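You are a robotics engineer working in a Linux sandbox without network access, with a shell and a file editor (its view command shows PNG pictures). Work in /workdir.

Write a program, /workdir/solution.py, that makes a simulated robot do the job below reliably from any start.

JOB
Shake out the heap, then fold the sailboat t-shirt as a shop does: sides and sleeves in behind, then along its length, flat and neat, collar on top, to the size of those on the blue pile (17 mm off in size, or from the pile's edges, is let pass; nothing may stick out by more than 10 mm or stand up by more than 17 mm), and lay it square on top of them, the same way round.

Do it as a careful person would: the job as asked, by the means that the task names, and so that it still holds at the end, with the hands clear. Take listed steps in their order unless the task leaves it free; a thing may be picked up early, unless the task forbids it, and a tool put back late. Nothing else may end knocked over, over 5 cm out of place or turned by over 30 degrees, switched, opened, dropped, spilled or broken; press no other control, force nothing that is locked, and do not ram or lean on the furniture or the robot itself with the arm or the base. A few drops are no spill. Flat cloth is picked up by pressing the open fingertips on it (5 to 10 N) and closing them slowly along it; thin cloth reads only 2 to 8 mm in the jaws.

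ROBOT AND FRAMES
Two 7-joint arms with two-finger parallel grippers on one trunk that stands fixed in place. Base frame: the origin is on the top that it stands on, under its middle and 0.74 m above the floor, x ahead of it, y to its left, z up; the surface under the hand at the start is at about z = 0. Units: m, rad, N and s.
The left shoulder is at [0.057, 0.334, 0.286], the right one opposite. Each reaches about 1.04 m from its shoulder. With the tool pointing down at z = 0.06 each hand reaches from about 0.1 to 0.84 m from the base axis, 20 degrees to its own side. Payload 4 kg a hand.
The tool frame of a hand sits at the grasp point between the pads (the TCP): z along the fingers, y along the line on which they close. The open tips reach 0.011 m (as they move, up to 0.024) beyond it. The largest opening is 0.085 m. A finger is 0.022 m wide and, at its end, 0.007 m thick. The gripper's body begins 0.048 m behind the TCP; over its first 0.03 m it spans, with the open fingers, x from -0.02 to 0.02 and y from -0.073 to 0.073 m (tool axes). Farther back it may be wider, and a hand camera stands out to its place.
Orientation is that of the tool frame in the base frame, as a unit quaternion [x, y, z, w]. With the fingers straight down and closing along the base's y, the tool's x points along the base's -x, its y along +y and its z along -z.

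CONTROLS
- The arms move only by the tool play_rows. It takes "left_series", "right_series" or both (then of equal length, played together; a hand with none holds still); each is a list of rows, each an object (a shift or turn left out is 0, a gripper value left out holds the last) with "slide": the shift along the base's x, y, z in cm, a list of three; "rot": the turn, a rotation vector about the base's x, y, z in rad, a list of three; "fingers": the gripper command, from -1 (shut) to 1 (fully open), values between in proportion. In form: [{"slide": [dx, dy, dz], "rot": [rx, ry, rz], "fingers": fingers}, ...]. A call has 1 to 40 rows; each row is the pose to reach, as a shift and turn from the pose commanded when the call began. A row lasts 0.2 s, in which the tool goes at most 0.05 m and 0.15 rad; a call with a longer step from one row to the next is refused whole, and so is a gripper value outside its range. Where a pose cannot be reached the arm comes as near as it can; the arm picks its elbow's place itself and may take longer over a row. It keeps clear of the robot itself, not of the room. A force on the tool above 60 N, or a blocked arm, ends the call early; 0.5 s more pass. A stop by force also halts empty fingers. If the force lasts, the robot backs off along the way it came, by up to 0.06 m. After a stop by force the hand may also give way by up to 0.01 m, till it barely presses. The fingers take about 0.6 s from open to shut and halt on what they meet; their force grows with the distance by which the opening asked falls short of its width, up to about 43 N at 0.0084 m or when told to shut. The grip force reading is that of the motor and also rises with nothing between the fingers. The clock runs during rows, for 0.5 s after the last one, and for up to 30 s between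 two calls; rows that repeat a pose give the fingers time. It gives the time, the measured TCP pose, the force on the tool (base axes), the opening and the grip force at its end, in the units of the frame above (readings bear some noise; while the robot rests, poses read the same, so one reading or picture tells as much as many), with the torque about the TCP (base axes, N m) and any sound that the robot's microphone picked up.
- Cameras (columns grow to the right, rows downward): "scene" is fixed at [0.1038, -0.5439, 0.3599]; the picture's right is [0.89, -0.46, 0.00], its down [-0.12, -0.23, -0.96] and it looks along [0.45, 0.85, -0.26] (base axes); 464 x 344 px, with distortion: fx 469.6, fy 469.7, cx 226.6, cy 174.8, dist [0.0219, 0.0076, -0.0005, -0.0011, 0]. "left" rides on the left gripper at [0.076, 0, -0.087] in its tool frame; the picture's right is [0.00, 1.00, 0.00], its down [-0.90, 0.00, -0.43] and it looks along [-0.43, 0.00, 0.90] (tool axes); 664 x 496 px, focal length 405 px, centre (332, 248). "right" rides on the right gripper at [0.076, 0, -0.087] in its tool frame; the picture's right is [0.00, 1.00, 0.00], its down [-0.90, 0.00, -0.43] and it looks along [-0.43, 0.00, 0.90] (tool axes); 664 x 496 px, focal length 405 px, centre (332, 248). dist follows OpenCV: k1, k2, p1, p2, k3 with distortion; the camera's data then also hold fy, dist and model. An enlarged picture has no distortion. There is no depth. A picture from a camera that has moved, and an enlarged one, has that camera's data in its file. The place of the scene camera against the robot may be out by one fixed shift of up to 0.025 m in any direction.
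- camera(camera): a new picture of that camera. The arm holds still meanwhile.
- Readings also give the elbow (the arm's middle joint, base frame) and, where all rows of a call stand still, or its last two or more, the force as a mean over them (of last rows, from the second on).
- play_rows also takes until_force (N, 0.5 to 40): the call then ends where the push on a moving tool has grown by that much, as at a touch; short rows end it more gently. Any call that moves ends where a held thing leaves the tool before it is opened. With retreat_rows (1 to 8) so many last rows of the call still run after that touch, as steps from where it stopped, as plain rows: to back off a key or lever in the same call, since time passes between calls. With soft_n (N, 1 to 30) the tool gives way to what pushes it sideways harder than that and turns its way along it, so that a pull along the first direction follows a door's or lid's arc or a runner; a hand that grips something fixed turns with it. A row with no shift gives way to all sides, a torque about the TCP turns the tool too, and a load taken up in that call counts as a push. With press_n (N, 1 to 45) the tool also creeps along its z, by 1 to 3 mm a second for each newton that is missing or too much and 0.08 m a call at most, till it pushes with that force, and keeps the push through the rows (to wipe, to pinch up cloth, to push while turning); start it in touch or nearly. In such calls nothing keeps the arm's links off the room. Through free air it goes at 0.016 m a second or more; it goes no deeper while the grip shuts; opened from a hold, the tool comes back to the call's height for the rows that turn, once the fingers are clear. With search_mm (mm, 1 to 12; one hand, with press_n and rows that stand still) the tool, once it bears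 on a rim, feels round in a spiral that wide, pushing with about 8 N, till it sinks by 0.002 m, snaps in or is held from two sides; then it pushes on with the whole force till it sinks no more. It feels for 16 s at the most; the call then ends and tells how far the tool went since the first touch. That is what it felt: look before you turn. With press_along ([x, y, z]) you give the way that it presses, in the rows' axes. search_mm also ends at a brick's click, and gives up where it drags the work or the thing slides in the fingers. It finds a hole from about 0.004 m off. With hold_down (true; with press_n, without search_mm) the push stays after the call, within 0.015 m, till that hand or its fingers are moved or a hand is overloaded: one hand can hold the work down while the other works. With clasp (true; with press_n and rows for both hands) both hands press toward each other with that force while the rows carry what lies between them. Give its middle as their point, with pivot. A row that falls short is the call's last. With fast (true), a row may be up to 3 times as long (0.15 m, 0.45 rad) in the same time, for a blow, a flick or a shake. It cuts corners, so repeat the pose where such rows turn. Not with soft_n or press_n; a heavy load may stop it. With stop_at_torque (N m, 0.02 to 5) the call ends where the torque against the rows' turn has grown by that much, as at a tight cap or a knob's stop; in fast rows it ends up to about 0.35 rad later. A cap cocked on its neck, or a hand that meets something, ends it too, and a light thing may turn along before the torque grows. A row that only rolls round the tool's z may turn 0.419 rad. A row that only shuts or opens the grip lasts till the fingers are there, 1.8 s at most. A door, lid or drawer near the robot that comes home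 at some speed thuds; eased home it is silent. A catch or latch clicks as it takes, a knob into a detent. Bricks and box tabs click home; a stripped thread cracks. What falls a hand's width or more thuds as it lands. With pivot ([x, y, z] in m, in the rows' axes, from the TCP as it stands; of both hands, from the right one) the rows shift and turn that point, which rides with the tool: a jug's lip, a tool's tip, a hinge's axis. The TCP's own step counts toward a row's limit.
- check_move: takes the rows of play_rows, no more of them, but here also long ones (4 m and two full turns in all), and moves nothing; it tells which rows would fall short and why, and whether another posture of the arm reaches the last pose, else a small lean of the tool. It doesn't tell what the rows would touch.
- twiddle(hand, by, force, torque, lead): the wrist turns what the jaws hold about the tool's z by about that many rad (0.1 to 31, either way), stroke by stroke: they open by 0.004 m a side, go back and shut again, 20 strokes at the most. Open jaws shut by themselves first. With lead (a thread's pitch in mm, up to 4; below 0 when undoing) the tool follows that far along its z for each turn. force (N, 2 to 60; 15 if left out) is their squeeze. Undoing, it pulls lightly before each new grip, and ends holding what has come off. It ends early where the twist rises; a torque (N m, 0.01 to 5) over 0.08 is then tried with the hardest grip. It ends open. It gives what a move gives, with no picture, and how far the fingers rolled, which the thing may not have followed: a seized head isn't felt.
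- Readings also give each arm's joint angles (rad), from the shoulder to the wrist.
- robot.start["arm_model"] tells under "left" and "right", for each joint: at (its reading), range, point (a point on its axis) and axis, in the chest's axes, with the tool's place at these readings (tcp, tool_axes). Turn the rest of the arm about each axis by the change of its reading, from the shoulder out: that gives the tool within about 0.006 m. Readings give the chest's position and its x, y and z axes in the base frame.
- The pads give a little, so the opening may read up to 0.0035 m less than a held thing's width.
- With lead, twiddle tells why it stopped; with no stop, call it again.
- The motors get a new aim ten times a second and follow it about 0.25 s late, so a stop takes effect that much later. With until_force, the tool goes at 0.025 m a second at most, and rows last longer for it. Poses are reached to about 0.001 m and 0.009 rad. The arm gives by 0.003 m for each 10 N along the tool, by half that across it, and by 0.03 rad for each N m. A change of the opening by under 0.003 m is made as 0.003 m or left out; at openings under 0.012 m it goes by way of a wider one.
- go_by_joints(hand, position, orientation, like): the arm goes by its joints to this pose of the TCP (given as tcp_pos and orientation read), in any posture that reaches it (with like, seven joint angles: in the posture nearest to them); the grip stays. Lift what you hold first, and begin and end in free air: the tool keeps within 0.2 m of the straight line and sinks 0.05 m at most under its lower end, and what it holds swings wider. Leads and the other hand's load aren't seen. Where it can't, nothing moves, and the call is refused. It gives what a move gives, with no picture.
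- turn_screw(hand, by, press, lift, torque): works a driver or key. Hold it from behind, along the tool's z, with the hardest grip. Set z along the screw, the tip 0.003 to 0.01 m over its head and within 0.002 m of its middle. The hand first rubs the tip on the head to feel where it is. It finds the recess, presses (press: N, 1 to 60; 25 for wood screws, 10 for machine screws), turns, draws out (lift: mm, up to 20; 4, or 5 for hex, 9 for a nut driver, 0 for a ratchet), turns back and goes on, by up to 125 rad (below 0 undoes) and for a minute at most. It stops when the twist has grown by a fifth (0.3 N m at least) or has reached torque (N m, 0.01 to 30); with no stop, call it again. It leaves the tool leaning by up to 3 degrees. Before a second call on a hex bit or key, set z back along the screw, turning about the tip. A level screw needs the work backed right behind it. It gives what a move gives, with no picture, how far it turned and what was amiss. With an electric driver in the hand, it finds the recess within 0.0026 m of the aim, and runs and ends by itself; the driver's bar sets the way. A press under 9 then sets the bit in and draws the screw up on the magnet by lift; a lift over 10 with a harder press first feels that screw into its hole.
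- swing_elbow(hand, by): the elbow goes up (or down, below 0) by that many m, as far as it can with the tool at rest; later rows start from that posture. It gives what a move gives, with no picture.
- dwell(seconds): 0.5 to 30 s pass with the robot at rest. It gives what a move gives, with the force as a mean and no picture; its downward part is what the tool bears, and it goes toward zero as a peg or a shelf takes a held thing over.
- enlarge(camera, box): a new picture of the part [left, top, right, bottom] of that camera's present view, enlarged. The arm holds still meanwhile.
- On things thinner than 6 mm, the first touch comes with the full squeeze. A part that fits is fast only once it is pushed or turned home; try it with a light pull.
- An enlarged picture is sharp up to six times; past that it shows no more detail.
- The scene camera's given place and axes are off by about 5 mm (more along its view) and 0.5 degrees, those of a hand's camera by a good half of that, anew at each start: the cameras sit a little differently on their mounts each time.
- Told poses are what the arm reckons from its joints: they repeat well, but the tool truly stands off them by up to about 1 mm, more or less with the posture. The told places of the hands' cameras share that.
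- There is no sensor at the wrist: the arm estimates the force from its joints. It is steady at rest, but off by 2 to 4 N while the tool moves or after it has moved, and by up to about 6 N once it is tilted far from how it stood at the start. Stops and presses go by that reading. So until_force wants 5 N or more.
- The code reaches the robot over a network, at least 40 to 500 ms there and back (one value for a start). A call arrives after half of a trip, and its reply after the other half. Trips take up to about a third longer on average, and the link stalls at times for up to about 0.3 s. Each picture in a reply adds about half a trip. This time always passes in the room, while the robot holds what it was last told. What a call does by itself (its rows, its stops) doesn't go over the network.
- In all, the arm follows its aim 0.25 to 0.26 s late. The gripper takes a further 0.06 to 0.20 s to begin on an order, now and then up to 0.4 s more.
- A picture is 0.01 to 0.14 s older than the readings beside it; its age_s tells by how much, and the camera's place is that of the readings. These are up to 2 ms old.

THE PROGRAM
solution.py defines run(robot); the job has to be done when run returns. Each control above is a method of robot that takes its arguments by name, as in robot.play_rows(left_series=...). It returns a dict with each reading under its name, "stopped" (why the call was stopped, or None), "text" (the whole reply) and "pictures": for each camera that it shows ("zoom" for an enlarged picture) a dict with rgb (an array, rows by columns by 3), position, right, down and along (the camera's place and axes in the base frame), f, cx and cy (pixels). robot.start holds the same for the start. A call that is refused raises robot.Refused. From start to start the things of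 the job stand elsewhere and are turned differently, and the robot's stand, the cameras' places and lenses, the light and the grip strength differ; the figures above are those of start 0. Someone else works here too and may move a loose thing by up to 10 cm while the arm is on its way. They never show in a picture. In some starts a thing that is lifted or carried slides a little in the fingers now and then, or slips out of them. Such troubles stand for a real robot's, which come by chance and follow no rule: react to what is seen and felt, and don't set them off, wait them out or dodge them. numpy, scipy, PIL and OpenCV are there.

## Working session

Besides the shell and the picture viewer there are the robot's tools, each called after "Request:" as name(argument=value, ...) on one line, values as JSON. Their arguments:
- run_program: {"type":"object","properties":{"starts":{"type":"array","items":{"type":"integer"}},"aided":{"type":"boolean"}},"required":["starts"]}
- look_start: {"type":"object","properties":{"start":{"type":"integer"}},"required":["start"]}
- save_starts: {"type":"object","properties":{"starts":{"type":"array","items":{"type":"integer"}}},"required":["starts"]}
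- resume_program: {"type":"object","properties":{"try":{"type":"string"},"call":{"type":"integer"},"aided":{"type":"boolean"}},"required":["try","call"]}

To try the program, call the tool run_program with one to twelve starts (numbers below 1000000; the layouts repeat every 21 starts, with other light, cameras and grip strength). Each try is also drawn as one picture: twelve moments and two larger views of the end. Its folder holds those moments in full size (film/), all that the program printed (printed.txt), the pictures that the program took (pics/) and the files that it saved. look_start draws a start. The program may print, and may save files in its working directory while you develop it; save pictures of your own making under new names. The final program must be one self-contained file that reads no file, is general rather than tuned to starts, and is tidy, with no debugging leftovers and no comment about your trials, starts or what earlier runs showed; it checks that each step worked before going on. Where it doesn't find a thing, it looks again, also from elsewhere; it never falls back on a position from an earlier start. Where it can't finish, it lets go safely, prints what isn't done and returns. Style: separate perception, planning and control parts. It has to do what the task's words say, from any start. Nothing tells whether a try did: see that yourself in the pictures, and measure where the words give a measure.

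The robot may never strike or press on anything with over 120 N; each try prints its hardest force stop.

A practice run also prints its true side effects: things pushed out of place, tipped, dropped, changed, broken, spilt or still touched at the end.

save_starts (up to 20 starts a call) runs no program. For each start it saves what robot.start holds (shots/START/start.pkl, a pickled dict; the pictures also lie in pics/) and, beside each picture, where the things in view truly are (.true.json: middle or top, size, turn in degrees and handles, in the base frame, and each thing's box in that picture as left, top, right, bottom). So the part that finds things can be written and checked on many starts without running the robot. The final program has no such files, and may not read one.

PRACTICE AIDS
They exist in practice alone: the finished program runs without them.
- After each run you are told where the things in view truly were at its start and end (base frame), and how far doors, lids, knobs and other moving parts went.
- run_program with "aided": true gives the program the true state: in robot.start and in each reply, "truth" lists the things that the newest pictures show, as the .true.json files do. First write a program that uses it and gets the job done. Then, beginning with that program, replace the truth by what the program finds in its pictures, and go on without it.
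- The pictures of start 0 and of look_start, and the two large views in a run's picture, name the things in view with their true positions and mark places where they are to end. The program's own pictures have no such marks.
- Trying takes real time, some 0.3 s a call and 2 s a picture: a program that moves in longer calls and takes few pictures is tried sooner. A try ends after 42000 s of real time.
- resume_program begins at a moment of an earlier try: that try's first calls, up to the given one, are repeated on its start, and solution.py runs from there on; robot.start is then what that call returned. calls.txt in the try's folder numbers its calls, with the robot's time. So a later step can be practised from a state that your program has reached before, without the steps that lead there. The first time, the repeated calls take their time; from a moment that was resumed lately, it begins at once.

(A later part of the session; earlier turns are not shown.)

```bash
cd /workdir; cat src/f_job.py
```

```text
# ----------------------------------------------------------------------------
# The job
# ----------------------------------------------------------------------------

SIDE_OUT, SIDE_IN = 0.019, 0.028  # how far a folded side may lie outside and inside its line
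TOLERANCE = 0.017
FOLD_TRIES = 2


def flat_area(body):
    """The outline within which the shirt lies when it is spread."""
    return on_shirt(body, *mirrored(np.array([[0.19, -0.025], [0.275, 0.28], [0.2, 0.39], [0.06, 0.47]])).T)


def square_round(points, margin):
    """The corners of a rectangle that holds the points with a margin."""
    centre, sides, degrees = cv2.minAreaRect(points.astype(np.float32))
    return Box(centre, np.radians(degrees), sides[1], sides[0]).corners(margin)


def sight_points(outline, z=0.0):
    return np.pad(dense(outline, 0.12), ((0, 0), (0, 1)), constant_values=z)


class Job:
    def __init__(self, robot):
        self.space = Space()
        self.arms = Arms(robot, self.space)
        self.table = self.site = self.cloth = self.doubted = self.home = None
        self.way_back = []
        self.stacked = False
        self.lowest = 0.14

    def survey(self):
        """Finds the table, and returns views of all of it."""
        arms = self.arms
        sides = dict(zip(HANDS, (1, -1)))
        near = {hand: pose([0.40, 0.17 * side], 0.43, 0.0) for hand, side in sides.items()}
        far = {hand: pose([0.46, 0.17 * side], 0.44, -side * (np.pi - 0.15), [-0.2, 0.0]) for hand, side in sides.items()}
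        views = []
        for station in (near, far):
            arms.travel(station, FULL_OPENING, 0.2)
            views += [arms.picture(hand) for hand in HANDS]
        arms.wood = arms.wood or {hand: view.wood_colour() for hand, view in zip(HANDS, views)}
        if any(colour is None for colour in arms.wood.values()):
            raise Failure("the table was not found")
        for hand, view in zip(HANDS * 2, views):
            view.balance(arms.wood[hand])
        self.table = self.space.table = self.table or Table(views)
        return views

    def find_pile(self, views=()):
        """Measures the pile from above: where the views show it, else where it was, else wherever it is found."""
        for attempt in range(4):
            top = max((pile_top(view, 0.03)[0] for view in views), key=area_of, default=None)
            if top is None:
                outline = self.space.pile.corners(0.04)
            elif area_of(top) > 0.008:
                outline = square_round(outline_of(top), 0.045 + 0.02 * attempt)
            else:
                views = self.survey()
                continue
            views = self.arms.look_twice(sight_points(outline, 0.03), 0.38 + 0.03 * attempt, self.lowest)
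            pile = fit_pile(views)
            if pile is not None:
                self.space.pile = pile
                return
        raise Failure("the pile was not found")

    def whereabouts(self, cloths):
        """An outline round the shirt as it was seen; the whole table is searched if it was not."""
        if not any(cloth.found for cloth in cloths):
            cloths = [Cloth(view, self.table, self.space.pile) for view in self.survey()]
        cloth = max(cloths, key=lambda cloth: (cloth.found and cloth.whole, cloth.area))
        if not cloth.found:
            raise Failure("the shirt was not found")
        return square_round(cloth.outline, 0.03 if cloth.whole else 0.07)

    def see(self, outline, height=0.48, z=0.004, pair=False):
        """Looks at the shirt where it should lie, and again wherever that does not show all of it."""
        for _ in range(3):
            views = self.arms.look(sight_points(outline), height, pair, self.lowest)
            cloths = [Cloth(view, self.table, self.space.pile, z) for view in views]
            if all(cloth.whole for cloth in cloths):
                break
            outline = self.whereabouts(cloths)
        if not cloths[0].found:
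            raise Failure("the shirt was not found")
        self.cloth = cloths[0]
        return cloths

    def approach(self, steps):
        """Brings the open hands above the grips of the best of the steps; gives it, its move, grips and pinch.

        A way on which the arms fall short in mid-air is taken only if there is no other.
        """
        def hover(step, move, grips):
            pinch = {hand: step.pinch(grip, move[hand][0]) for hand, grip in grips.items()}
            self.arms.make_ready({hand: np.vstack([raised(touching(*grip, step.opening), 0.045), move[hand]])
                                  for hand, grip in pinch.items()}, step.opening, self.lowest)
            return step, move, grips, pinch

        makeshifts = []
        for way in ways_to_do(self.space, list(steps)):
            with contextlib.suppress(Blocked):
                ready = hover(*way)
                short = self.arms.shortfalls(way[1])
                if not short.any():
                    return ready
                if not short[0] and not short[-2]:
                    makeshifts.append((short.mean(), way))
        if not makeshifts:
            raise Blocked("the arms cannot make the move")
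        return hover(*min(makeshifts, key=lambda makeshift: makeshift[0])[1])

    def has_moved(self, grips):
        """Whether the hands, above their grips, see the cloth elsewhere than it was, and no new look has ruled that out."""
        if self.doubted and self.cloth.lies_like(self.doubted):
            return False
        changes = np.array([self.cloth.changes(self.arms.picture(hand).balance(self.arms.wood[hand]), grip.place)
                            for hand, grip in grips.items()])
        self.doubted = self.cloth if changes[:, 0].max() > 0.5 or changes[:, 1].min() > 0.7 else None
        return self.doubted is not None

    def perform(self, steps):
        """Pinches the cloth, follows the paths of the best of the steps and lets go; gives that step if it was done."""
        step, move, grips, pinch = self.approach(steps)
        if self.has_moved(grips):
            return None
        holding = {hand: path[:-1] for hand, path in move.items()}
        try:
            self.arms.touch(pinch, step.opening)
            if step.thickness is None:
                self.arms.draw(holding, step.pace)
                return step
            done = self.arms.pinch(pinch, step.opening, step.thickness) and self.arms.carry(holding, step.pace, step.shake)
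        except Blocked as trouble:
            self.back_off(trouble)
            return None
        self.arms.release(move, 0.028 if done and not step.shake else 0.04)
        return step if done else None

    def back_off(self, trouble):
        """Lets go after a move was blocked, and keeps more room from then on."""
        print(f"Backing off: {trouble}.")
        self.arms.let_go()
        self.space.margin = min(self.space.margin + 0.01, 0.04)

    def insist(self, steps, outline, height, z):
        """Performs one of the steps that a function plans; where that fails, looks and plans again with a deeper grip."""
        for deeper in (0.0, 0.005, 0.01):
            if self.perform(steps(deeper)):
                return
            self.see(outline, height, z)
        raise Failure("the cloth could not be picked up")

    def shake_out(self, outline):
        """Takes the heap by its far ends, where the sleeves tend to lie, and shakes it out; gives how it then lies."""
        self.lowest = 0.14
        for _ in range(4):
            heap = footprint(self.see(outline, 0.42, pair=True))
            step = self.perform(shake_outs(self.space, end_grips(self.space, heap, far_ends(heap)), self.site, 0.195, 0.30))
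            if step:
                return shaken_lie(step)
            outline = square_round(self.cloth.outline, 0.05)
        raise Failure("the heap could not be picked up")

    def open_out(self, lie):
        """Hangs the shirt from the corners of one end, so that the folds in the rest fall open; gives how it then lies."""
        self.lowest = 0.14
        grips = end_grips(self.space, self.cloth.mask, rear_corners(self.cloth, lie.way), lie.ground)
        half = np.linalg.norm(grips[0].place - grips[1].place) / 2
        step = self.perform(shake_outs(self.space, grips, self.site, half, 0.36))
        return shaken_lie(step) if step else lie

    def spread(self, lie):
        """Lays the shirt out by its hem until it lies flat on its front, and gives its body."""
        for _ in range(8):
            cloth, = self.see(lie.outline, z=lie.ground + (0.012 if lie.ground else 0.004))
            hem = find_hem(cloth)
            if hem is None:
                lie = self.open_out(lie)
                continue
            self.lowest = 0.08
            corners, up = hem
            body = fit_body(cloth, bearing(up))
            in_place = np.abs(body.corners() - self.site.corners()).max() < 0.06
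            if in_place and not cloth.face_up and lies_flat(cloth, body):
                return body
            if self.perform(hem_lay(corners, up if cloth.face_up else -up, self.site, skews) for skews in SKEWS):
                lie = Lie(flat_area(self.site), -self.site.up)
        raise Failure("the shirt would not lie flat")

    def fold_side(self, body, side, line, sleeve_z, area, height):
        """Folds one side and its sleeve in over the back, and brings in whatever then still sticks out."""
        self.insist(lambda deeper: side_folds(side_holds(self.cloth, body, side, deeper), body, side, line, sleeve_z),
                    flat_area(body), 0.48, 0.004)
        for tucks_left in (2, 1, 0):
            self.see(area, height, 0.008)
            least, tip, excess = side_edge(self.cloth, body, side, line[1])
            if least < line.mean() - SIDE_IN:
                break
            if excess < SIDE_OUT:
                return
            if tucks_left:
                self.perform(tucks(self.cloth, tip, excess, side * body.right))
        raise Misfolded("a side is not folded in", Lie(area, side * body.right))

    def slide(self, body, folded):
        """Where the second side is cramped, draws the shirt away from it; gives the body as it then lies."""
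        distance, before = slide_distance(self.space, body, folded), self.cloth
        if not distance:
            return body
        self.perform(slides(body, folded, distance))
        self.see(flat_area(body), 0.48, 0.008)
        return moved_body(body, before, self.cloth)

    def fold_sides(self, body):
        """Folds both sides in, and gives the strip that is left."""
        pile, side = self.space.pile, easier_side(self.space, body)
        self.fold_side(body, side, fold_line(pile), 0.016, flat_area(body), 0.48)
        body = self.slide(body, side)
        line = second_fold_line(self.cloth, body, side, pile)
        self.fold_side(body, -side, line, 0.022, Box(body.centre, body.angle, 0.26, 0.48).corners(), 0.4)
        return fit_box(self.cloth.mask, body.angle)

    def fold_length(self, strip):
        """Folds the collar end over the hem, and gives the packet."""
        self.insist(lambda deeper: length_folds(*shoulders(self.cloth, strip), strip, self.space.pile, deeper),
                    strip.corners(0.04), 0.4, 0.008)
        self.find_pile()
        area = Box(strip.at(0.0, -0.15), strip.angle, 0.27, 0.32).corners()
        self.see(area, 0.34, 0.016)
        packet, pile = fit_box(self.cloth.mask, strip.angle + np.pi), self.space.pile
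        droop = max(0.0, -self.table.inside(packet.at(0.0, pile.length - packet.length / 2)))
        misfit = max(abs(packet.length - pile.length) - droop, abs(packet.width - pile.width))
        if not self.cloth.face_up or misfit > 0.03:
            raise Misfolded("the shirt is not folded to the size of the pile", Lie(area, strip.up))
        return packet

    def inspect(self):
        pile = self.space.pile
        return Stack(self.arms.look_twice(sight_points(pile.corners(0.04), pile.height), 0.36, self.lowest), self.table, pile)

    def stack(self, packet):
        """Lays the packet on the pile, collar on top, and pats down what stands up."""
        def steps(angle, deeper, ground=0.0):
            box = fit_box(self.cloth.mask, angle)
            return stackings(fold_holds(self.cloth, box, deeper), box, pile, ground)

        pile = self.space.pile
        self.lowest = pile.height + 0.08
        self.insist(lambda deeper: steps(packet.angle, deeper), packet.corners(0.045), 0.34, 0.016)
        stack = self.inspect()
        for deeper, limit in ((0.0, 0.015), (0.005, 0.018)):
            if stack.lies_off(limit) and stack.cloth.face_up:
                self.cloth = stack.cloth
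                with contextlib.suppress(Blocked):
                    self.perform(steps(pile.angle, deeper, pile.height + 0.005))
                stack = self.inspect()
        for least in (0.008, 0.01):
            if stack.bumps(least):
                move = self.space.fit(pats(stack.bumps(least), stack.top + 0.005))[0][1]
                with contextlib.suppress(Blocked):
                    self.arms.make_ready(move, 0.02, self.lowest)
                    self.arms.pat(move)
                stack = self.inspect()
        self.stacked = True
        text = "the shirt is on the pile, but " + " and ".join(stack.faults(TOLERANCE))
        if stack.faults(TOLERANCE + 0.002):
            raise Misfolded(text, Lie(pile.corners(0.05), -pile.up, pile.height + 0.005))
        if stack.faults(TOLERANCE):
            raise Failure(text)

    def push_pile(self, goal):
        """Pushes the pile towards a place, along the one of its axes that leads nearest to it."""
        pile = self.space.pile
        shift = max((axis * (axis @ (goal - pile.centre)) for axis in (self.home.right, self.home.up)), key=np.linalg.norm)
        for _, move in pushes(self.space, shift)[:5]:
            with contextlib.suppress(Blocked):
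                self.arms.make_ready(move, FULL_OPENING, max(self.lowest, pile.height + 0.05))
                if not self.arms.shortfalls(move).any():
                    break
        else:
            raise Blocked("the arms cannot push the pile")
        try:
            self.arms.follow({hand: path[1:] for hand, path in move.items()}, 0.02, regardless=True)
        except Blocked as trouble:
            self.back_off(trouble)
        self.space.pile = pile.shifted(shift)

    def make_room(self, heap):
        """Chooses where to fold; where the pile leaves too little room, it is pushed aside for the time being."""
        self.home = self.space.pile
        for shift in choose_route(self.space, heap):
            self.way_back.insert(0, self.space.pile.centre)
            self.push_pile(self.space.pile.centre + shift)
            self.find_pile()
        self.site = choose_site(self.space)[1]

    def find_stack(self):
        """Measures where the pile is from the shirt that lies on it."""
        pile = self.space.pile
        view, = self.arms.look(sight_points(pile.corners(0.05), pile.height), 0.4, False, self.lowest)
        cloth = Cloth(view, self.table, self.home, self.home.height + 0.017)
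        if not cloth.whole:
            raise Failure("the shirt was not seen on the pile")
        box = fit_box(cloth.mask, pile.angle)
        self.space.pile = Box(box.centre, box.angle, pile.width, pile.length, pile.height)

    def put_pile_back(self):
        """Pushes the pile back the way it came, if it was pushed aside."""
        if self.stacked:
            self.space.pile = copy.copy(self.space.pile)
            self.space.pile.height += STACKED
        for goal in self.way_back + self.way_back[-1:] * 2:
            if np.linalg.norm(goal - self.space.pile.centre) > 0.025:
                self.push_pile(goal)
                if self.stacked:
                    self.find_stack()
                else:
                    self.find_pile()
        if self.way_back and np.linalg.norm(self.home.centre - self.space.pile.centre) > 0.04:
            raise Failure("the pile is not back in its place")

    def fold_and_stack(self):
        views = self.survey()
        self.find_pile(views)
        cloths = [Cloth(view, self.table, self.space.pile) for view in views]
        outline = self.whereabouts(cloths)
        heap = footprint(cloths)
        self.make_room(outline_of(heap) if heap.any() else dense(outline))
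        lie = self.shake_out(outline)
        for tries_left in range(FOLD_TRIES - 1, -1, -1):
            self.stacked = False
            try:
                return self.stack(self.fold_length(self.fold_sides(self.spread(lie))))
            except Misfolded as trouble:
                if not tries_left:
                    raise
                print(f"Starting again: {trouble}.")
                lie = trouble.lie


def run(robot):
    job, undone = Job(robot), []
    for part in (job.fold_and_stack, job.put_pile_back):
        try:
            part()
        except (Failure, robot.Refused) as trouble:
            job.arms.let_go()
            undone.append(str(trouble))
    print(f"Not done: {'; '.join(undone)}." if undone else "The shirt lies folded on the pile.")
```

```bash
cd /workdir; cat src/d_plan.py
```

```text
# ----------------------------------------------------------------------------
# Planning: the steps
#
# Places on the shirt are (x, y): from its middle line, and up from its hem.
# ----------------------------------------------------------------------------

BODY_OUTLINE = np.array([[0.161, 0.0], [0.158, 0.25], [0.16, 0.37], [0.125, 0.398], [0.052, 0.437]])
SLEEVE_OUTLINE = np.array([[0.2, 0.25], [0.232, 0.32], [0.19, 0.365]])
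ON_TABLE, LAID = 0.004, 0.012
LEVEL = np.zeros(2)
INSET = 0.024
SKEWS = sorted(itertools.product((0.0, 0.7, -0.7, 1.5), repeat=2), key=lambda skews: np.abs(skews).sum())
FOLD_LINE = np.array([-0.015, -0.007])  # against the pile's side, at hem and chest: the chest is to cover the rest
SKEW_TAKES = 0.008  # how much farther in the fold comes for each radian that the sleeve's grip is skewed
SLEEVE_BELOW_COLLAR = 0.127
# Grips for want of room: skew towards the collar, shift inwards, shift towards the collar, and drawback.
HEM_GRIPS = [(0.0, 0.0, 0.0, 0.0), (-0.6, 0.0, 0.0, 1.8), (0.6, 0.0, 0.0, 5.0), (-0.6, 0.0, 0.025, 6.0), (0.0, 0.0, 0.045, 14.0)]
SLEEVE_GRIPS = [(0.0, 0.0, 0.0, 0.0), (0.6, 0.0, 0.0, 1.8), (-0.6, 0.0, 0.018, 4.0), (0.6, 0.02, 0.0, 12.0),
                (-0.6, 0.02, 0.018, 14.0), (0.6, 0.04, 0.0, 25.0), (-0.6, 0.04, 0.018, 27.0)]
FALLS_SHORT = 0.072  # what the bend and the pinch take off a flap that is folded over
SHOULDER_INSET = 0.031
PACKET_X, PACKET_INSET = 0.066, 0.026
# Grips at the fold: skew, limit to the sideways lean, share of the usual lean, and drawback.
PACKET_GRIPS = [(0.2, 0.15, 1, 0), (0.37, 0.15, 1, 2), (0.55, 0.15, 1, 6), (0.2, 0.4, 1, 7), (0.2, 0.15, 0.4, 9), (0.45, 0.4, 1, 12)]
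PACKET_LEAN, PILE_LEAN, PACKET_END_LEAN = 0.3, 0.08, 0.4  # on the pile, the outer finger has to pass over its edge
PACKET_HANG, PACKET_RELEASE = 0.14, 0.018  # the hands' height over the table on the way, and over the pile at the end
PACKET_BEYOND = 0.009  # what the pinch takes off the packet's length until it is let go


class Lie:
    """An outline round the shirt, the way that leads from the end to open it by, and the height of what it lies on."""

    def __init__(self, outline, way, ground=0.0):
        self.outline, self.way, self.ground = outline, way, ground


class Grip:
    """A pinch across the cloth's edge: where the fingers meet, and the direction that leads off the cloth."""

    def __init__(self, place, outward, lean=0.0, ground=0.0):
        self.place, self.outward = place, outward
        self.pose = pose(place, ground + ON_TABLE, bearing(outward) + np.pi / 2, lean * outward)


class Step:
    """What the hands do from first touch to lifting off again; Space.fit decides which hand takes which path.

    A step with a shake has it at that knot of its paths, and its fingers close from both sides.
    Otherwise the inner finger stays where it is and the outer one comes to it, so the hand sweeps inwards.
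    The pinch may lean sideways by side_lean, and has to catch cloth of at least that thickness;
    with none, the fingertips only press on the cloth and draw it along.
    """

    def __init__(self, grips, paths, opening, pace, shake=None, drawback=0.0, side_lean=0.6, thickness=0.0007):
        self.grips, self.opening, self.pace, self.shake, self.drawback = grips, opening, pace, shake, drawback
        self.side_lean, self.thickness = side_lean, thickness
        self.sweep = 0.05 if shake else 0.5
        self.paths = [np.vstack([path, raised(path[-1], 0.05)]) for path in paths]
        for grip, path in zip(grips, self.paths):
            path[0, :2] += self.sweep * opening * grip.outward

    def pinch(self, grip, start):
        """The pose in which a hand that starts as given has shut, and its shift for each metre that the jaws are open."""
        lean = abs(start[4:] @ grip.outward)
        return np.r_[grip.place, start[2:]], np.r_[self.sweep * np.cos(lean) * grip.outward, np.sin(lean) / 2, 0, 0, 0]


def ranked(space, steps, wanted=1, limit=np.inf):
    """The best ways, below a limit, to do one of the steps: cost, step, move and each hand's grip."""
    found, known = [], {}
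    for step in sorted(steps, key=lambda step: step.drawback):
        bound = found[wanted - 1][0] if len(found) >= wanted else limit
        if step.drawback > bound - 1:
            break
        fits = space.but(side_lean=step.side_lean).fit(step.paths, wanted, bound - step.drawback, known)
        found += [(cost + step.drawback, step, move, {hand: step.grips[k] for hand, k in order.items()})
                  for cost, move, order in fits]
        found.sort(key=lambda option: option[0])
    return found[:wanted]


def least_cost(space, steps, limit):
    return min([limit] + [option[0] for option in ranked(space, steps, 1, limit)])


def ways_to_do(space, steps):
    """The ways to try in turn: the best ones, then those that keep more room."""
    for margin in (space.margin, space.margin + EXTRA_MARGIN):
        options = ranked(space.but(margin=margin), steps, 4)
        yield from (option[1:] for option in options if option[0] < options[0][0] + 20 and not space.meets_wall(option[2]))


def on_shirt(body, x, y):
    return body.at(x, y - body.length / 2)


def carry_over(grips, stations, half, final_turns, lift):
    """Two paths that lift two grips and take them side by side through stations (middle, z, lean) of one direction.

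    The first grip ends on the left of that direction; the fingers end closing along it, but for
    final_turns. The first station is knot 8.
    """
    first_middle, first_z, first_lean = stations[0]
    direction = unit(stations[-1][0] - first_middle)
    middle, span = (grips[0].place + grips[1].place) / 2, grips[0].place - grips[1].place
    turn = wrap(bearing(left_of(direction)) - bearing(span))
    paths = []
    for side, grip, final_turn in zip((1, -1), grips, final_turns):
        heading = grip.pose[3]
        change = turn + wrap(2 * (bearing(direction) + np.pi / 2 + final_turn - heading - turn)) / 2
        knots = [grip.pose, pose(grip.place, lift, heading, grip.pose[4:] / 2)]
        for share in np.arange(1, 7) / 7:
            apart = np.linalg.norm(span) / 2 * (1 - share) + half * share
            place = middle + share * (first_middle - middle) + side * apart * along(bearing(span) + share * turn)
            lean = share * first_lean + max(0.0, 0.5 - share) * grip.pose[4:]
            knots.append(pose(place, lift + (first_z - lift) * share ** 0.5, heading + share * change, lean))
        knots += [pose(place + side * half * left_of(direction), z, heading + change, lean) for place, z, lean in stations]
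        paths.append(np.array(knots))
    return paths


def lay_down(grips, half, end, direction, drop, opening, skews=(0.0, 0.0)):
    """Hangs the shirt from two grips, shakes it, and lays it down on a slope that ends at end."""
    run = drop + 0.02
    stations = [(end - 0.62 * run * direction, drop + 0.03, LEVEL)]
    stations += [(end - share * run * direction, LAID + share * (drop - LAID), LEVEL) for share in np.linspace(1, 0, 5)]
    paths = carry_over(grips, stations, half, skews, grips[0].pose[2] + 0.076)
    return Step(grips, paths, opening, 0.045, shake=8, drawback=3 * np.abs(skews).sum())


def hem_lay(corners, print_way, site, skews=(0.0, 0.0)):
    """Takes the shirt by the corners of its hem, so that the print faces print_way, and lays it face down on a site."""
    corners = sorted(corners, key=lambda corner: -corner @ left_of(print_way))
    across = unit(corners[0] - corners[1])
    grips = [Grip(corner, rotated(left_of(across), skew)) for corner, skew in zip(corners, skews)]
    return lay_down(grips, 0.153, on_shirt(site, 0.0, 0.026), -site.up, 0.44, 0.04, skews)


def fold_over(grip, end, end_z, direction):
    """A path that goes up and down at about 45 degrees, so that the flap does not pull at the rest."""
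    share = np.linspace(0, 1, 7)
    start_z, span = grip.pose[2], end - grip.place
    z = start_z + share * (end_z - start_z) + 0.88 * np.linalg.norm(span) * np.minimum(share, 1 - share)
    leans = np.outer(np.clip(1.25 * share, 0, 1), 0.4 * direction - grip.pose[4:]) + grip.pose[4:]
    skew = wrap(bearing(grip.outward) - bearing(-direction))
    return np.column_stack([grip.place + np.outer(share, span), z, grip.pose[3] - 2 * skew * share, leans])


def side_holds(cloth, body, side, deeper):
    """Where to take a side of the shirt: at the corner of the hem, and at the sleeve."""
    out, inset = side * body.right, INSET + deeper
    hem = cloth.inside_edge(on_shirt(body, side * 0.13, 0.06), -body.up, 0.013)
    reach = min(side * body.local(cloth.inside_edge(hem - 0.03 * out, out, 0.0))[0], body.width / 2)
    sleeve = cloth.inside_edge(on_shirt(body, 0.0, body.length - SLEEVE_BELOW_COLLAR), out, inset)
    return body.at(side * (reach - inset), body.local(hem)[1]), sleeve


def fold_line(pile):
    """How far from the middle line a side is to be folded, at the hem and at the chest."""
    return pile.width / 2 + FOLD_LINE


def second_fold_line(cloth, body, folded, pile):
    """The same for the second side, so that it makes up for most of what the folded one lies off."""
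    found = [np.median(cloth.reaches(body, folded, y + np.linspace(-0.03, 0.03, 7))) for y in (-0.16, 0.1)]
    return fold_line(pile) + np.clip(0.7 * (fold_line(pile) - found), -0.012, 0.012)


def side_folds(holds, body, side, line, sleeve_z=0.018):
    """Ways to fold one side in over the back."""
    def variants(hold, choices, half, end_z, skew_takes):
        for skew, inwards, upwards, drawback in choices:
            grip = Grip(hold - inwards * side * body.right + upwards * body.up, rotated(side * body.right, side * skew))
            x, y = body.local(grip.place)
            end = body.at(2 * side * (half + skew_takes * abs(skew)) - x, y)
            yield grip, fold_over(grip, end, end_z, -side * body.right), drawback

    for pair in itertools.product(variants(holds[0], HEM_GRIPS, line[0], LAID, 0.0),
                                  variants(holds[1], SLEEVE_GRIPS, line[1], sleeve_z, SKEW_TAKES)):
        grips, paths, drawbacks = zip(*pair)
        yield Step(grips, paths, 0.036, 0.025, drawback=sum(drawbacks))


def slides(body, side, distance):
    """Ways to draw the shirt over the table towards its folded side, with the fingertips pressed on that side."""
    for skews in itertools.product((0.0, 0.8, -0.8, 1.57), repeat=2):
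        grips = [Grip(on_shirt(body, side * 0.05, y), rotated(side * body.right, skew)) for y, skew in zip((0.05, 0.34), skews)]
        shift = np.r_[side * distance * body.right, 0, 0, 0, 0]
        yield Step(grips, [np.array([grip.pose, grip.pose + shift]) for grip in grips], 0.024, 0.01,
                   drawback=0.3 * np.abs(skews).sum(), thickness=None)


def tucks(cloth, tip, excess, outward):
    """Ways to bring in a tip that sticks out of a folded side by excess."""
    for skew in (0.0, 0.6, -0.6):
        grip = Grip(spot_near(cloth.mask, tip, 0.02), rotated(outward, skew))
        end = grip.place - max(2 * (excess - 0.02), excess + 0.01) * outward
        yield Step([grip], [fold_over(grip, end, 0.018, -outward)], 0.036, 0.02, drawback=3 * abs(skew))


def shoulders(cloth, strip):
    """The corners at the collar end when both sides are folded in, and how far that end has been pushed together."""
    corners = [corner_of(cloth, 1.7 * side * strip.right + strip.up, 0.0) for side in (1, -1)]
    return corners, strip.length / 2 - strip.local(cloth.outline)[:, 1].max()


def length_folds(corners, slack, strip, pile, deeper=0.0):
    """Ways to fold the collar end over the hem, so that it is as long as the pile."""
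    line = strip.length / 2 - pile.length - (FALLS_SHORT + slack) / 2
    for drawback, skew in ((0.0, 0.6), (2.0, 0.3), (5.0, 0.9), (6.0, 0.0)):
        holds = [corner - (SHOULDER_INSET + deeper) * rotated(strip.up, -side * max(skew, 0.55))
                 for corner, side in zip(corners, (1, -1))]
        grips = [Grip(place, rotated(strip.up, -side * skew), 0.1) for place, side in zip(holds, (1, -1))]
        x, y = strip.local(np.array(holds)).T
        ends = strip.at(x - x.mean() / 2, 2 * line - y)
        paths = [fold_over(grip, end, 0.014, -strip.up) for grip, end in zip(grips, ends)]
        yield Step(grips, paths, SHOULDER_INSET + 0.02, 0.03, drawback=drawback)


def fold_holds(cloth, packet, deeper):
    """Where to take the folded shirt: at the fold."""
    return [cloth.inside_edge(packet.at(side * PACKET_X, 0.0), -packet.up, PACKET_INSET + deeper) for side in (1, -1)]


def stackings(holds, packet, pile, ground=0.0):
    """Ways to lift the packet by its fold and draw it onto the pile, on an arc over the pile's collar end."""
    brink = pile.at(0.0, pile.length / 2)
    x, y = packet.local(np.array(holds)).T
    crumpled = min(pile.length - packet.length, 0.02) / 2  # about so much of a difference in length goes as the packet hangs
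    ends = pile.at(x, (y + y.mean() - crumpled) / 2 - PACKET_BEYOND)
    far = (brink - ends.mean(0)) @ pile.up
    share = np.linspace(0, 1, 6)
    angles = (1 - share) * np.pi / 2 + share * PACKET_RELEASE / far
    radii = (1 - share) * (PACKET_HANG - pile.height) + share * far
    for (skew, side_lean, lean, drawback), (run_up, haste) in itertools.product(PACKET_GRIPS, ((0.12, 0), (0.05, 2))):
        grips = [Grip(place, rotated(-packet.up, side * skew), PILE_LEAN if ground else lean * PACKET_LEAN, ground)
                 for place, side in zip(holds, (1, -1))]
        tilt = -lean * PACKET_END_LEAN * pile.up
        stations = [(brink + run_up * pile.up, PACKET_HANG, tilt / 2)]
        stations += [(brink - radius * np.cos(angle) * pile.up, pile.height + radius * np.sin(angle), tilt * (1 + part) / 2)
                     for angle, radius, part in zip(angles, radii, share)]
        paths = carry_over(grips, stations, PACKET_X, (skew, -skew), (PACKET_HANG + ground) / 2)
        for path, end in zip(paths, ends):
            path[2:, :2] += np.outer(np.minimum(np.arange(1, len(path) - 1) / 7, 1), end - path[-1, :2])
        yield Step(grips, paths, PACKET_INSET + 0.028, 0.03, drawback=drawback + haste, side_lean=side_lean, thickness=0.002)


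# ----------------------------------------------------------------------------
# Planning: where on the table to work
# ----------------------------------------------------------------------------

def dense(polygon, spacing=0.04):
    return np.concatenate([np.linspace(a, b, int(np.linalg.norm(b - a) / spacing) + 2)[:-1]
                           for a, b in zip(polygon, np.roll(polygon, -1, 0))])


def mirrored(half):
    return np.vstack([half, (half * [-1, 1])[::-1]])


# Outlines round the flat shirt's middle, each with the clearance it wants and the cost of each metre lacking.
FLAT_SHIRT = [(dense(mirrored(BODY_OUTLINE)) - [0.0, SHIRT_LENGTH / 2], 0.025, 600),
              (mirrored(SLEEVE_OUTLINE) - [0.0, SHIRT_LENGTH / 2], 0.015, 300)]
ROOMY = 32.0  # a site that costs no more is good enough
SLIDE_DRAWBACK = 7.0
STACKED = 0.036  # what the folded shirt adds to the pile's height


def clearance(space, xy):
    """How far points on the table are from its edges, the walls, the pile and the robot."""
    posts = (np.linalg.norm(xy[..., None, :] - POSTS[:, :2], axis=-1) - POSTS[:, 2]).min(-1)
    return np.min([space.pile.distance(xy) - 0.011, space.table.inside(xy), space.from_walls(xy) - 0.01,
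                   posts - 0.02, xy[..., 0] - 0.08], axis=0)


def clear_places(space, shapes, angle, most):
    """A few places, well apart, for the origin of shapes (points, clearance wanted, weight), each with its cost."""
    grid = np.mgrid[0.1:0.85:0.01, -0.6:0.6:0.01].reshape(2, -1).T
    grid = grid[clearance(space, grid) > 0.08]
    frame, cost = Box(LEVEL, angle, 0, 0), np.linalg.norm(grid - HANDY_PLACE, axis=1)
    for points, wanted, weight in shapes:
        cost += weight * np.clip(wanted - clearance(space, grid[:, None] + frame.at(*points.T)).min(1), 0, None)
    places = []
    for k in np.argsort(cost):
        if len(places) == most or cost[k] > cost.min() + 6:
            break
        if all(np.linalg.norm(grid[k] - place) > 0.03 for _, place in places):
            places.append((cost[k], grid[k]))
    return places


def side_task(body, side, pile):
    """The steps to choose from for folding in a side of a shirt that is yet to be seen."""
    return side_folds(on_shirt(body, side * np.array([0.137, 0.19]), np.array([0.013, 0.315])), body, side, fold_line(pile))


def last_tasks(body, pile):
    """The same for folding it along its length, and for taking it to the pile."""
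    packet = Box(on_shirt(body, 0.0, 0.085), body.angle + np.pi, pile.width, pile.length)
    return [length_folds([on_shirt(body, side * 0.085, 0.417) for side in (1, -1)], 0.0, body, pile),
            stackings([packet.at(side * PACKET_X, PACKET_INSET - pile.length / 2) for side in (1, -1)], packet, pile)]


def site_tasks(body, pile):
    """The same for all that is done on a site, from laying the shirt on it."""
    lay = hem_lay([on_shirt(body, side * 0.153, 0.008) for side in (1, -1)], -body.up, body)
    lay.paths = [path[lay.shake:] for path in lay.paths]
    length_fold, stacking = last_tasks(body, pile)
    return [[lay], length_fold, side_task(body, 1, pile), side_task(body, -1, pile), stacking]


def effort(space, tasks, limit=np.inf):
    """How awkward the tasks are for the arms; the count stops at limit."""
    total = 0.0
    for steps in tasks:
        if total < limit:
            total += least_cost(space.but(margin=SITE_MARGIN), steps, limit - total)
    return total


def choose_site(space, least=np.inf, degrees=10, places=4):
    """The cost and the Box of the best place to fold the shirt; no Box if none costs less than least."""
    sites = [(cost, Box(place, angle, SHIRT_WIDTH, SHIRT_LENGTH)) for angle in np.radians(np.arange(0, 360, degrees))
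             for cost, place in clear_places(space, FLAT_SHIRT, angle, places)]
    best = None
    for cost, site in sorted(sites, key=lambda item: item[0]):
        if cost + 8 > least:
            break
        cost += effort(space, site_tasks(site, space.pile), least - cost)
        if cost < least - 0.01:
            least, best = cost, site
    return least, best


def easier_side(space, body):
    return min((-1, 1), key=lambda side: effort(space, [side_task(body, side, space.pile)]))


def slide_distance(space, body, folded):
    """How far to draw the shirt towards its folded side, to give the hands room for the rest."""
    def cost(distance):
        there = body.shifted(folded * distance * body.right)
        tasks = [side_task(there, -folded, space.pile), *last_tasks(there, space.pile)]
        cramped = max(0.0, 0.02 - clearance(space, on_shirt(there, folded * 0.095, np.linspace(0.05, 0.4, 8))).min())
        if distance:
            return SLIDE_DRAWBACK + 600 * cramped + effort(space, [slides(body, folded, distance), *tasks])
        return effort(space, tasks)

    return min((0.0, 0.04, 0.07, 0.1), key=cost)


def pushes(space, shift):
    """Ways to push the pile along one of its axes with one open hand, the best first: cost and move."""
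    way = unit(shift)
    touch = space.pile.centre - (np.max((space.pile.corners() - space.pile.centre) @ way) + 0.008) * way
    high, low = space.pile.height + 0.045, -0.005
    places = [(touch - 0.03 * way, high), (touch - 0.03 * way, low), (touch + shift / 2, low), (touch + shift, low),
              (touch + shift - 0.02 * way, low), (touch + shift - 0.02 * way, high)]
    options = []
    for hand, lean in itertools.product(HANDS, (0.3, 0.15, 0.0, 0.5)):
        paths = np.array([[pose(place, z, bearing(way) + halves * np.pi, -lean * way) for place, z in places]
                          for halves in range(-2, 3)])
        room = np.minimum(space.room(hand, paths[:, :2].reshape(-1, 6))[0].reshape(-1, 2).min(1),
                          space.but(pile=None).room(hand, paths[:, 2:].reshape(-1, 6))[0].reshape(-1, 4).min(1))
        path, room = paths[room.argmax()], room.max()
        if room > -0.02:
            room = min(room, space.aside(hand, path)[1] - ARM_ROOM)
        options.append((shortage(room) + 200 * max(0.0, 0.025 - room) + 8 * abs(lean - 0.3), {hand: path}))
    return sorted(options, key=lambda option: option[0])


def detours(space, heap):
    """Routes of one or two pushes that take the pile aside, past the heap, and later bring it back: cost and shifts."""
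    home, steps = space.pile, np.arange(-6, 7) * 0.05
    legs = {}

    def leg_cost(start, shift):
        pile, moved, way = home.shifted(start), home.shifted(start + shift), unit(shift)
        overhang = max(0.0, -space.table.inside(moved.corners()).min())
        if (overhang > 0.05 or space.from_walls(moved.corners()).min() < 0.03 or moved.distance(heap).min() < 0.01
                or (moved.distance(POSTS[:, :2]) - POSTS[:, 2]).min() < 0.025):
            return np.inf
        on_heap = pile.shifted(-0.05 * way).distance(heap).min() < 0
        moved.height += STACKED
        return (2 + 10 * np.linalg.norm(shift) + 100 * overhang + 4 * on_heap
                + pushes(space.but(pile=pile), shift)[0][0] + pushes(space.but(pile=moved), -shift)[0][0])

    for first, second in ((home.right, home.up), (home.up, home.right)):
        for a in steps[steps != 0]:
            cost = leg_cost(LEVEL, a * first)
            for b in steps if cost < 25 else ():
                route = [a * first, b * second] if b else [a * first]
                key = tuple(np.round(sum(route), 3))
                total = cost + (leg_cost(*route) if b else 0.0)
                if total < legs.get(key, (30,))[0]:
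                    legs[key] = total, route
    return list(legs.values())


def choose_route(space, heap):
    """The pushes that make room by taking the pile aside; none if there is room enough."""
    least, route = choose_site(space)[0], []
    for cost, shifts in sorted(detours(space, heap), key=lambda detour: detour[0]) if least > ROOMY else ():
        total, site = choose_site(space.but(pile=space.pile.shifted(sum(shifts))), least - cost, 20, 3)
        if site:
            least, route = cost + total, shifts
    return route


def end_grips(space, mask, ends, ground=0.0):
    """Grips just inside two ends or corners of the cloth; first the slimmer one."""
    cloth = points_of(mask)
    ends = sorted(ends, key=lambda end: np.sum(np.linalg.norm(cloth - end, axis=1) < 0.05))
    across, lifts = left_of(unit(ends[1] - ends[0])), []
    for skews in SKEWS:
        grips = [Grip(spot_near(mask, end, 0.018), rotated(across, skew), ground=ground) for end, skew in zip(ends, skews)]
        paths = [np.array([grip.pose, raised(grip.pose, 0.08)]) for grip in grips]
        lifts.append(Step(grips, paths, 0.0, 0.0, drawback=2 * np.abs(skews).sum()))
    return ranked(space, lifts)[0][1].grips


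def shake_outs(space, grips, site, half, drop):
    """Ways to shake the shirt out and lay it down, so that its trailing edge can then be taken to the site."""
    shapes = [(dense(mirrored(np.array([[0.18, 0.03 - drop], [0.17, -0.08], [0.22, -0.04], [0.22, 0.02]]))), 0.025, 500)]
    now = bearing(grips[0].place - grips[1].place) - np.pi / 2
    for turn in np.radians(np.arange(-150, 151, 15)):
        way = along(now + turn)
        for cost, end in clear_places(space, shapes, now + turn, 3):
            step = lay_down(grips, half, end, way, drop, 0.055)
            following = hem_lay([end - (drop - 0.065) * way + side * 0.15 * left_of(way) for side in (1, -1)], -way, site)
            step.drawback = cost + 0.3 * abs(turn) + least_cost(space, [following], 60)
            yield step


def shaken_lie(step):
    """How the shirt lies after it has been shaken out."""
    left, right = (path[-1, :2] for path in step.paths)
    way = -left_of(unit(left - right))
    return Lie(Box((left + right) / 2 - 0.12 * way, bearing(way), 0.46, 0.36).corners(), way)


def pats(places, height):
    """Paths that bring the fingertips down on one or two places."""
    heading = bearing(places[-1] - places[0])
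    return [np.array([pose(place, height + rise, heading) for rise in (0.04, 0.0)]) for place in places]
```

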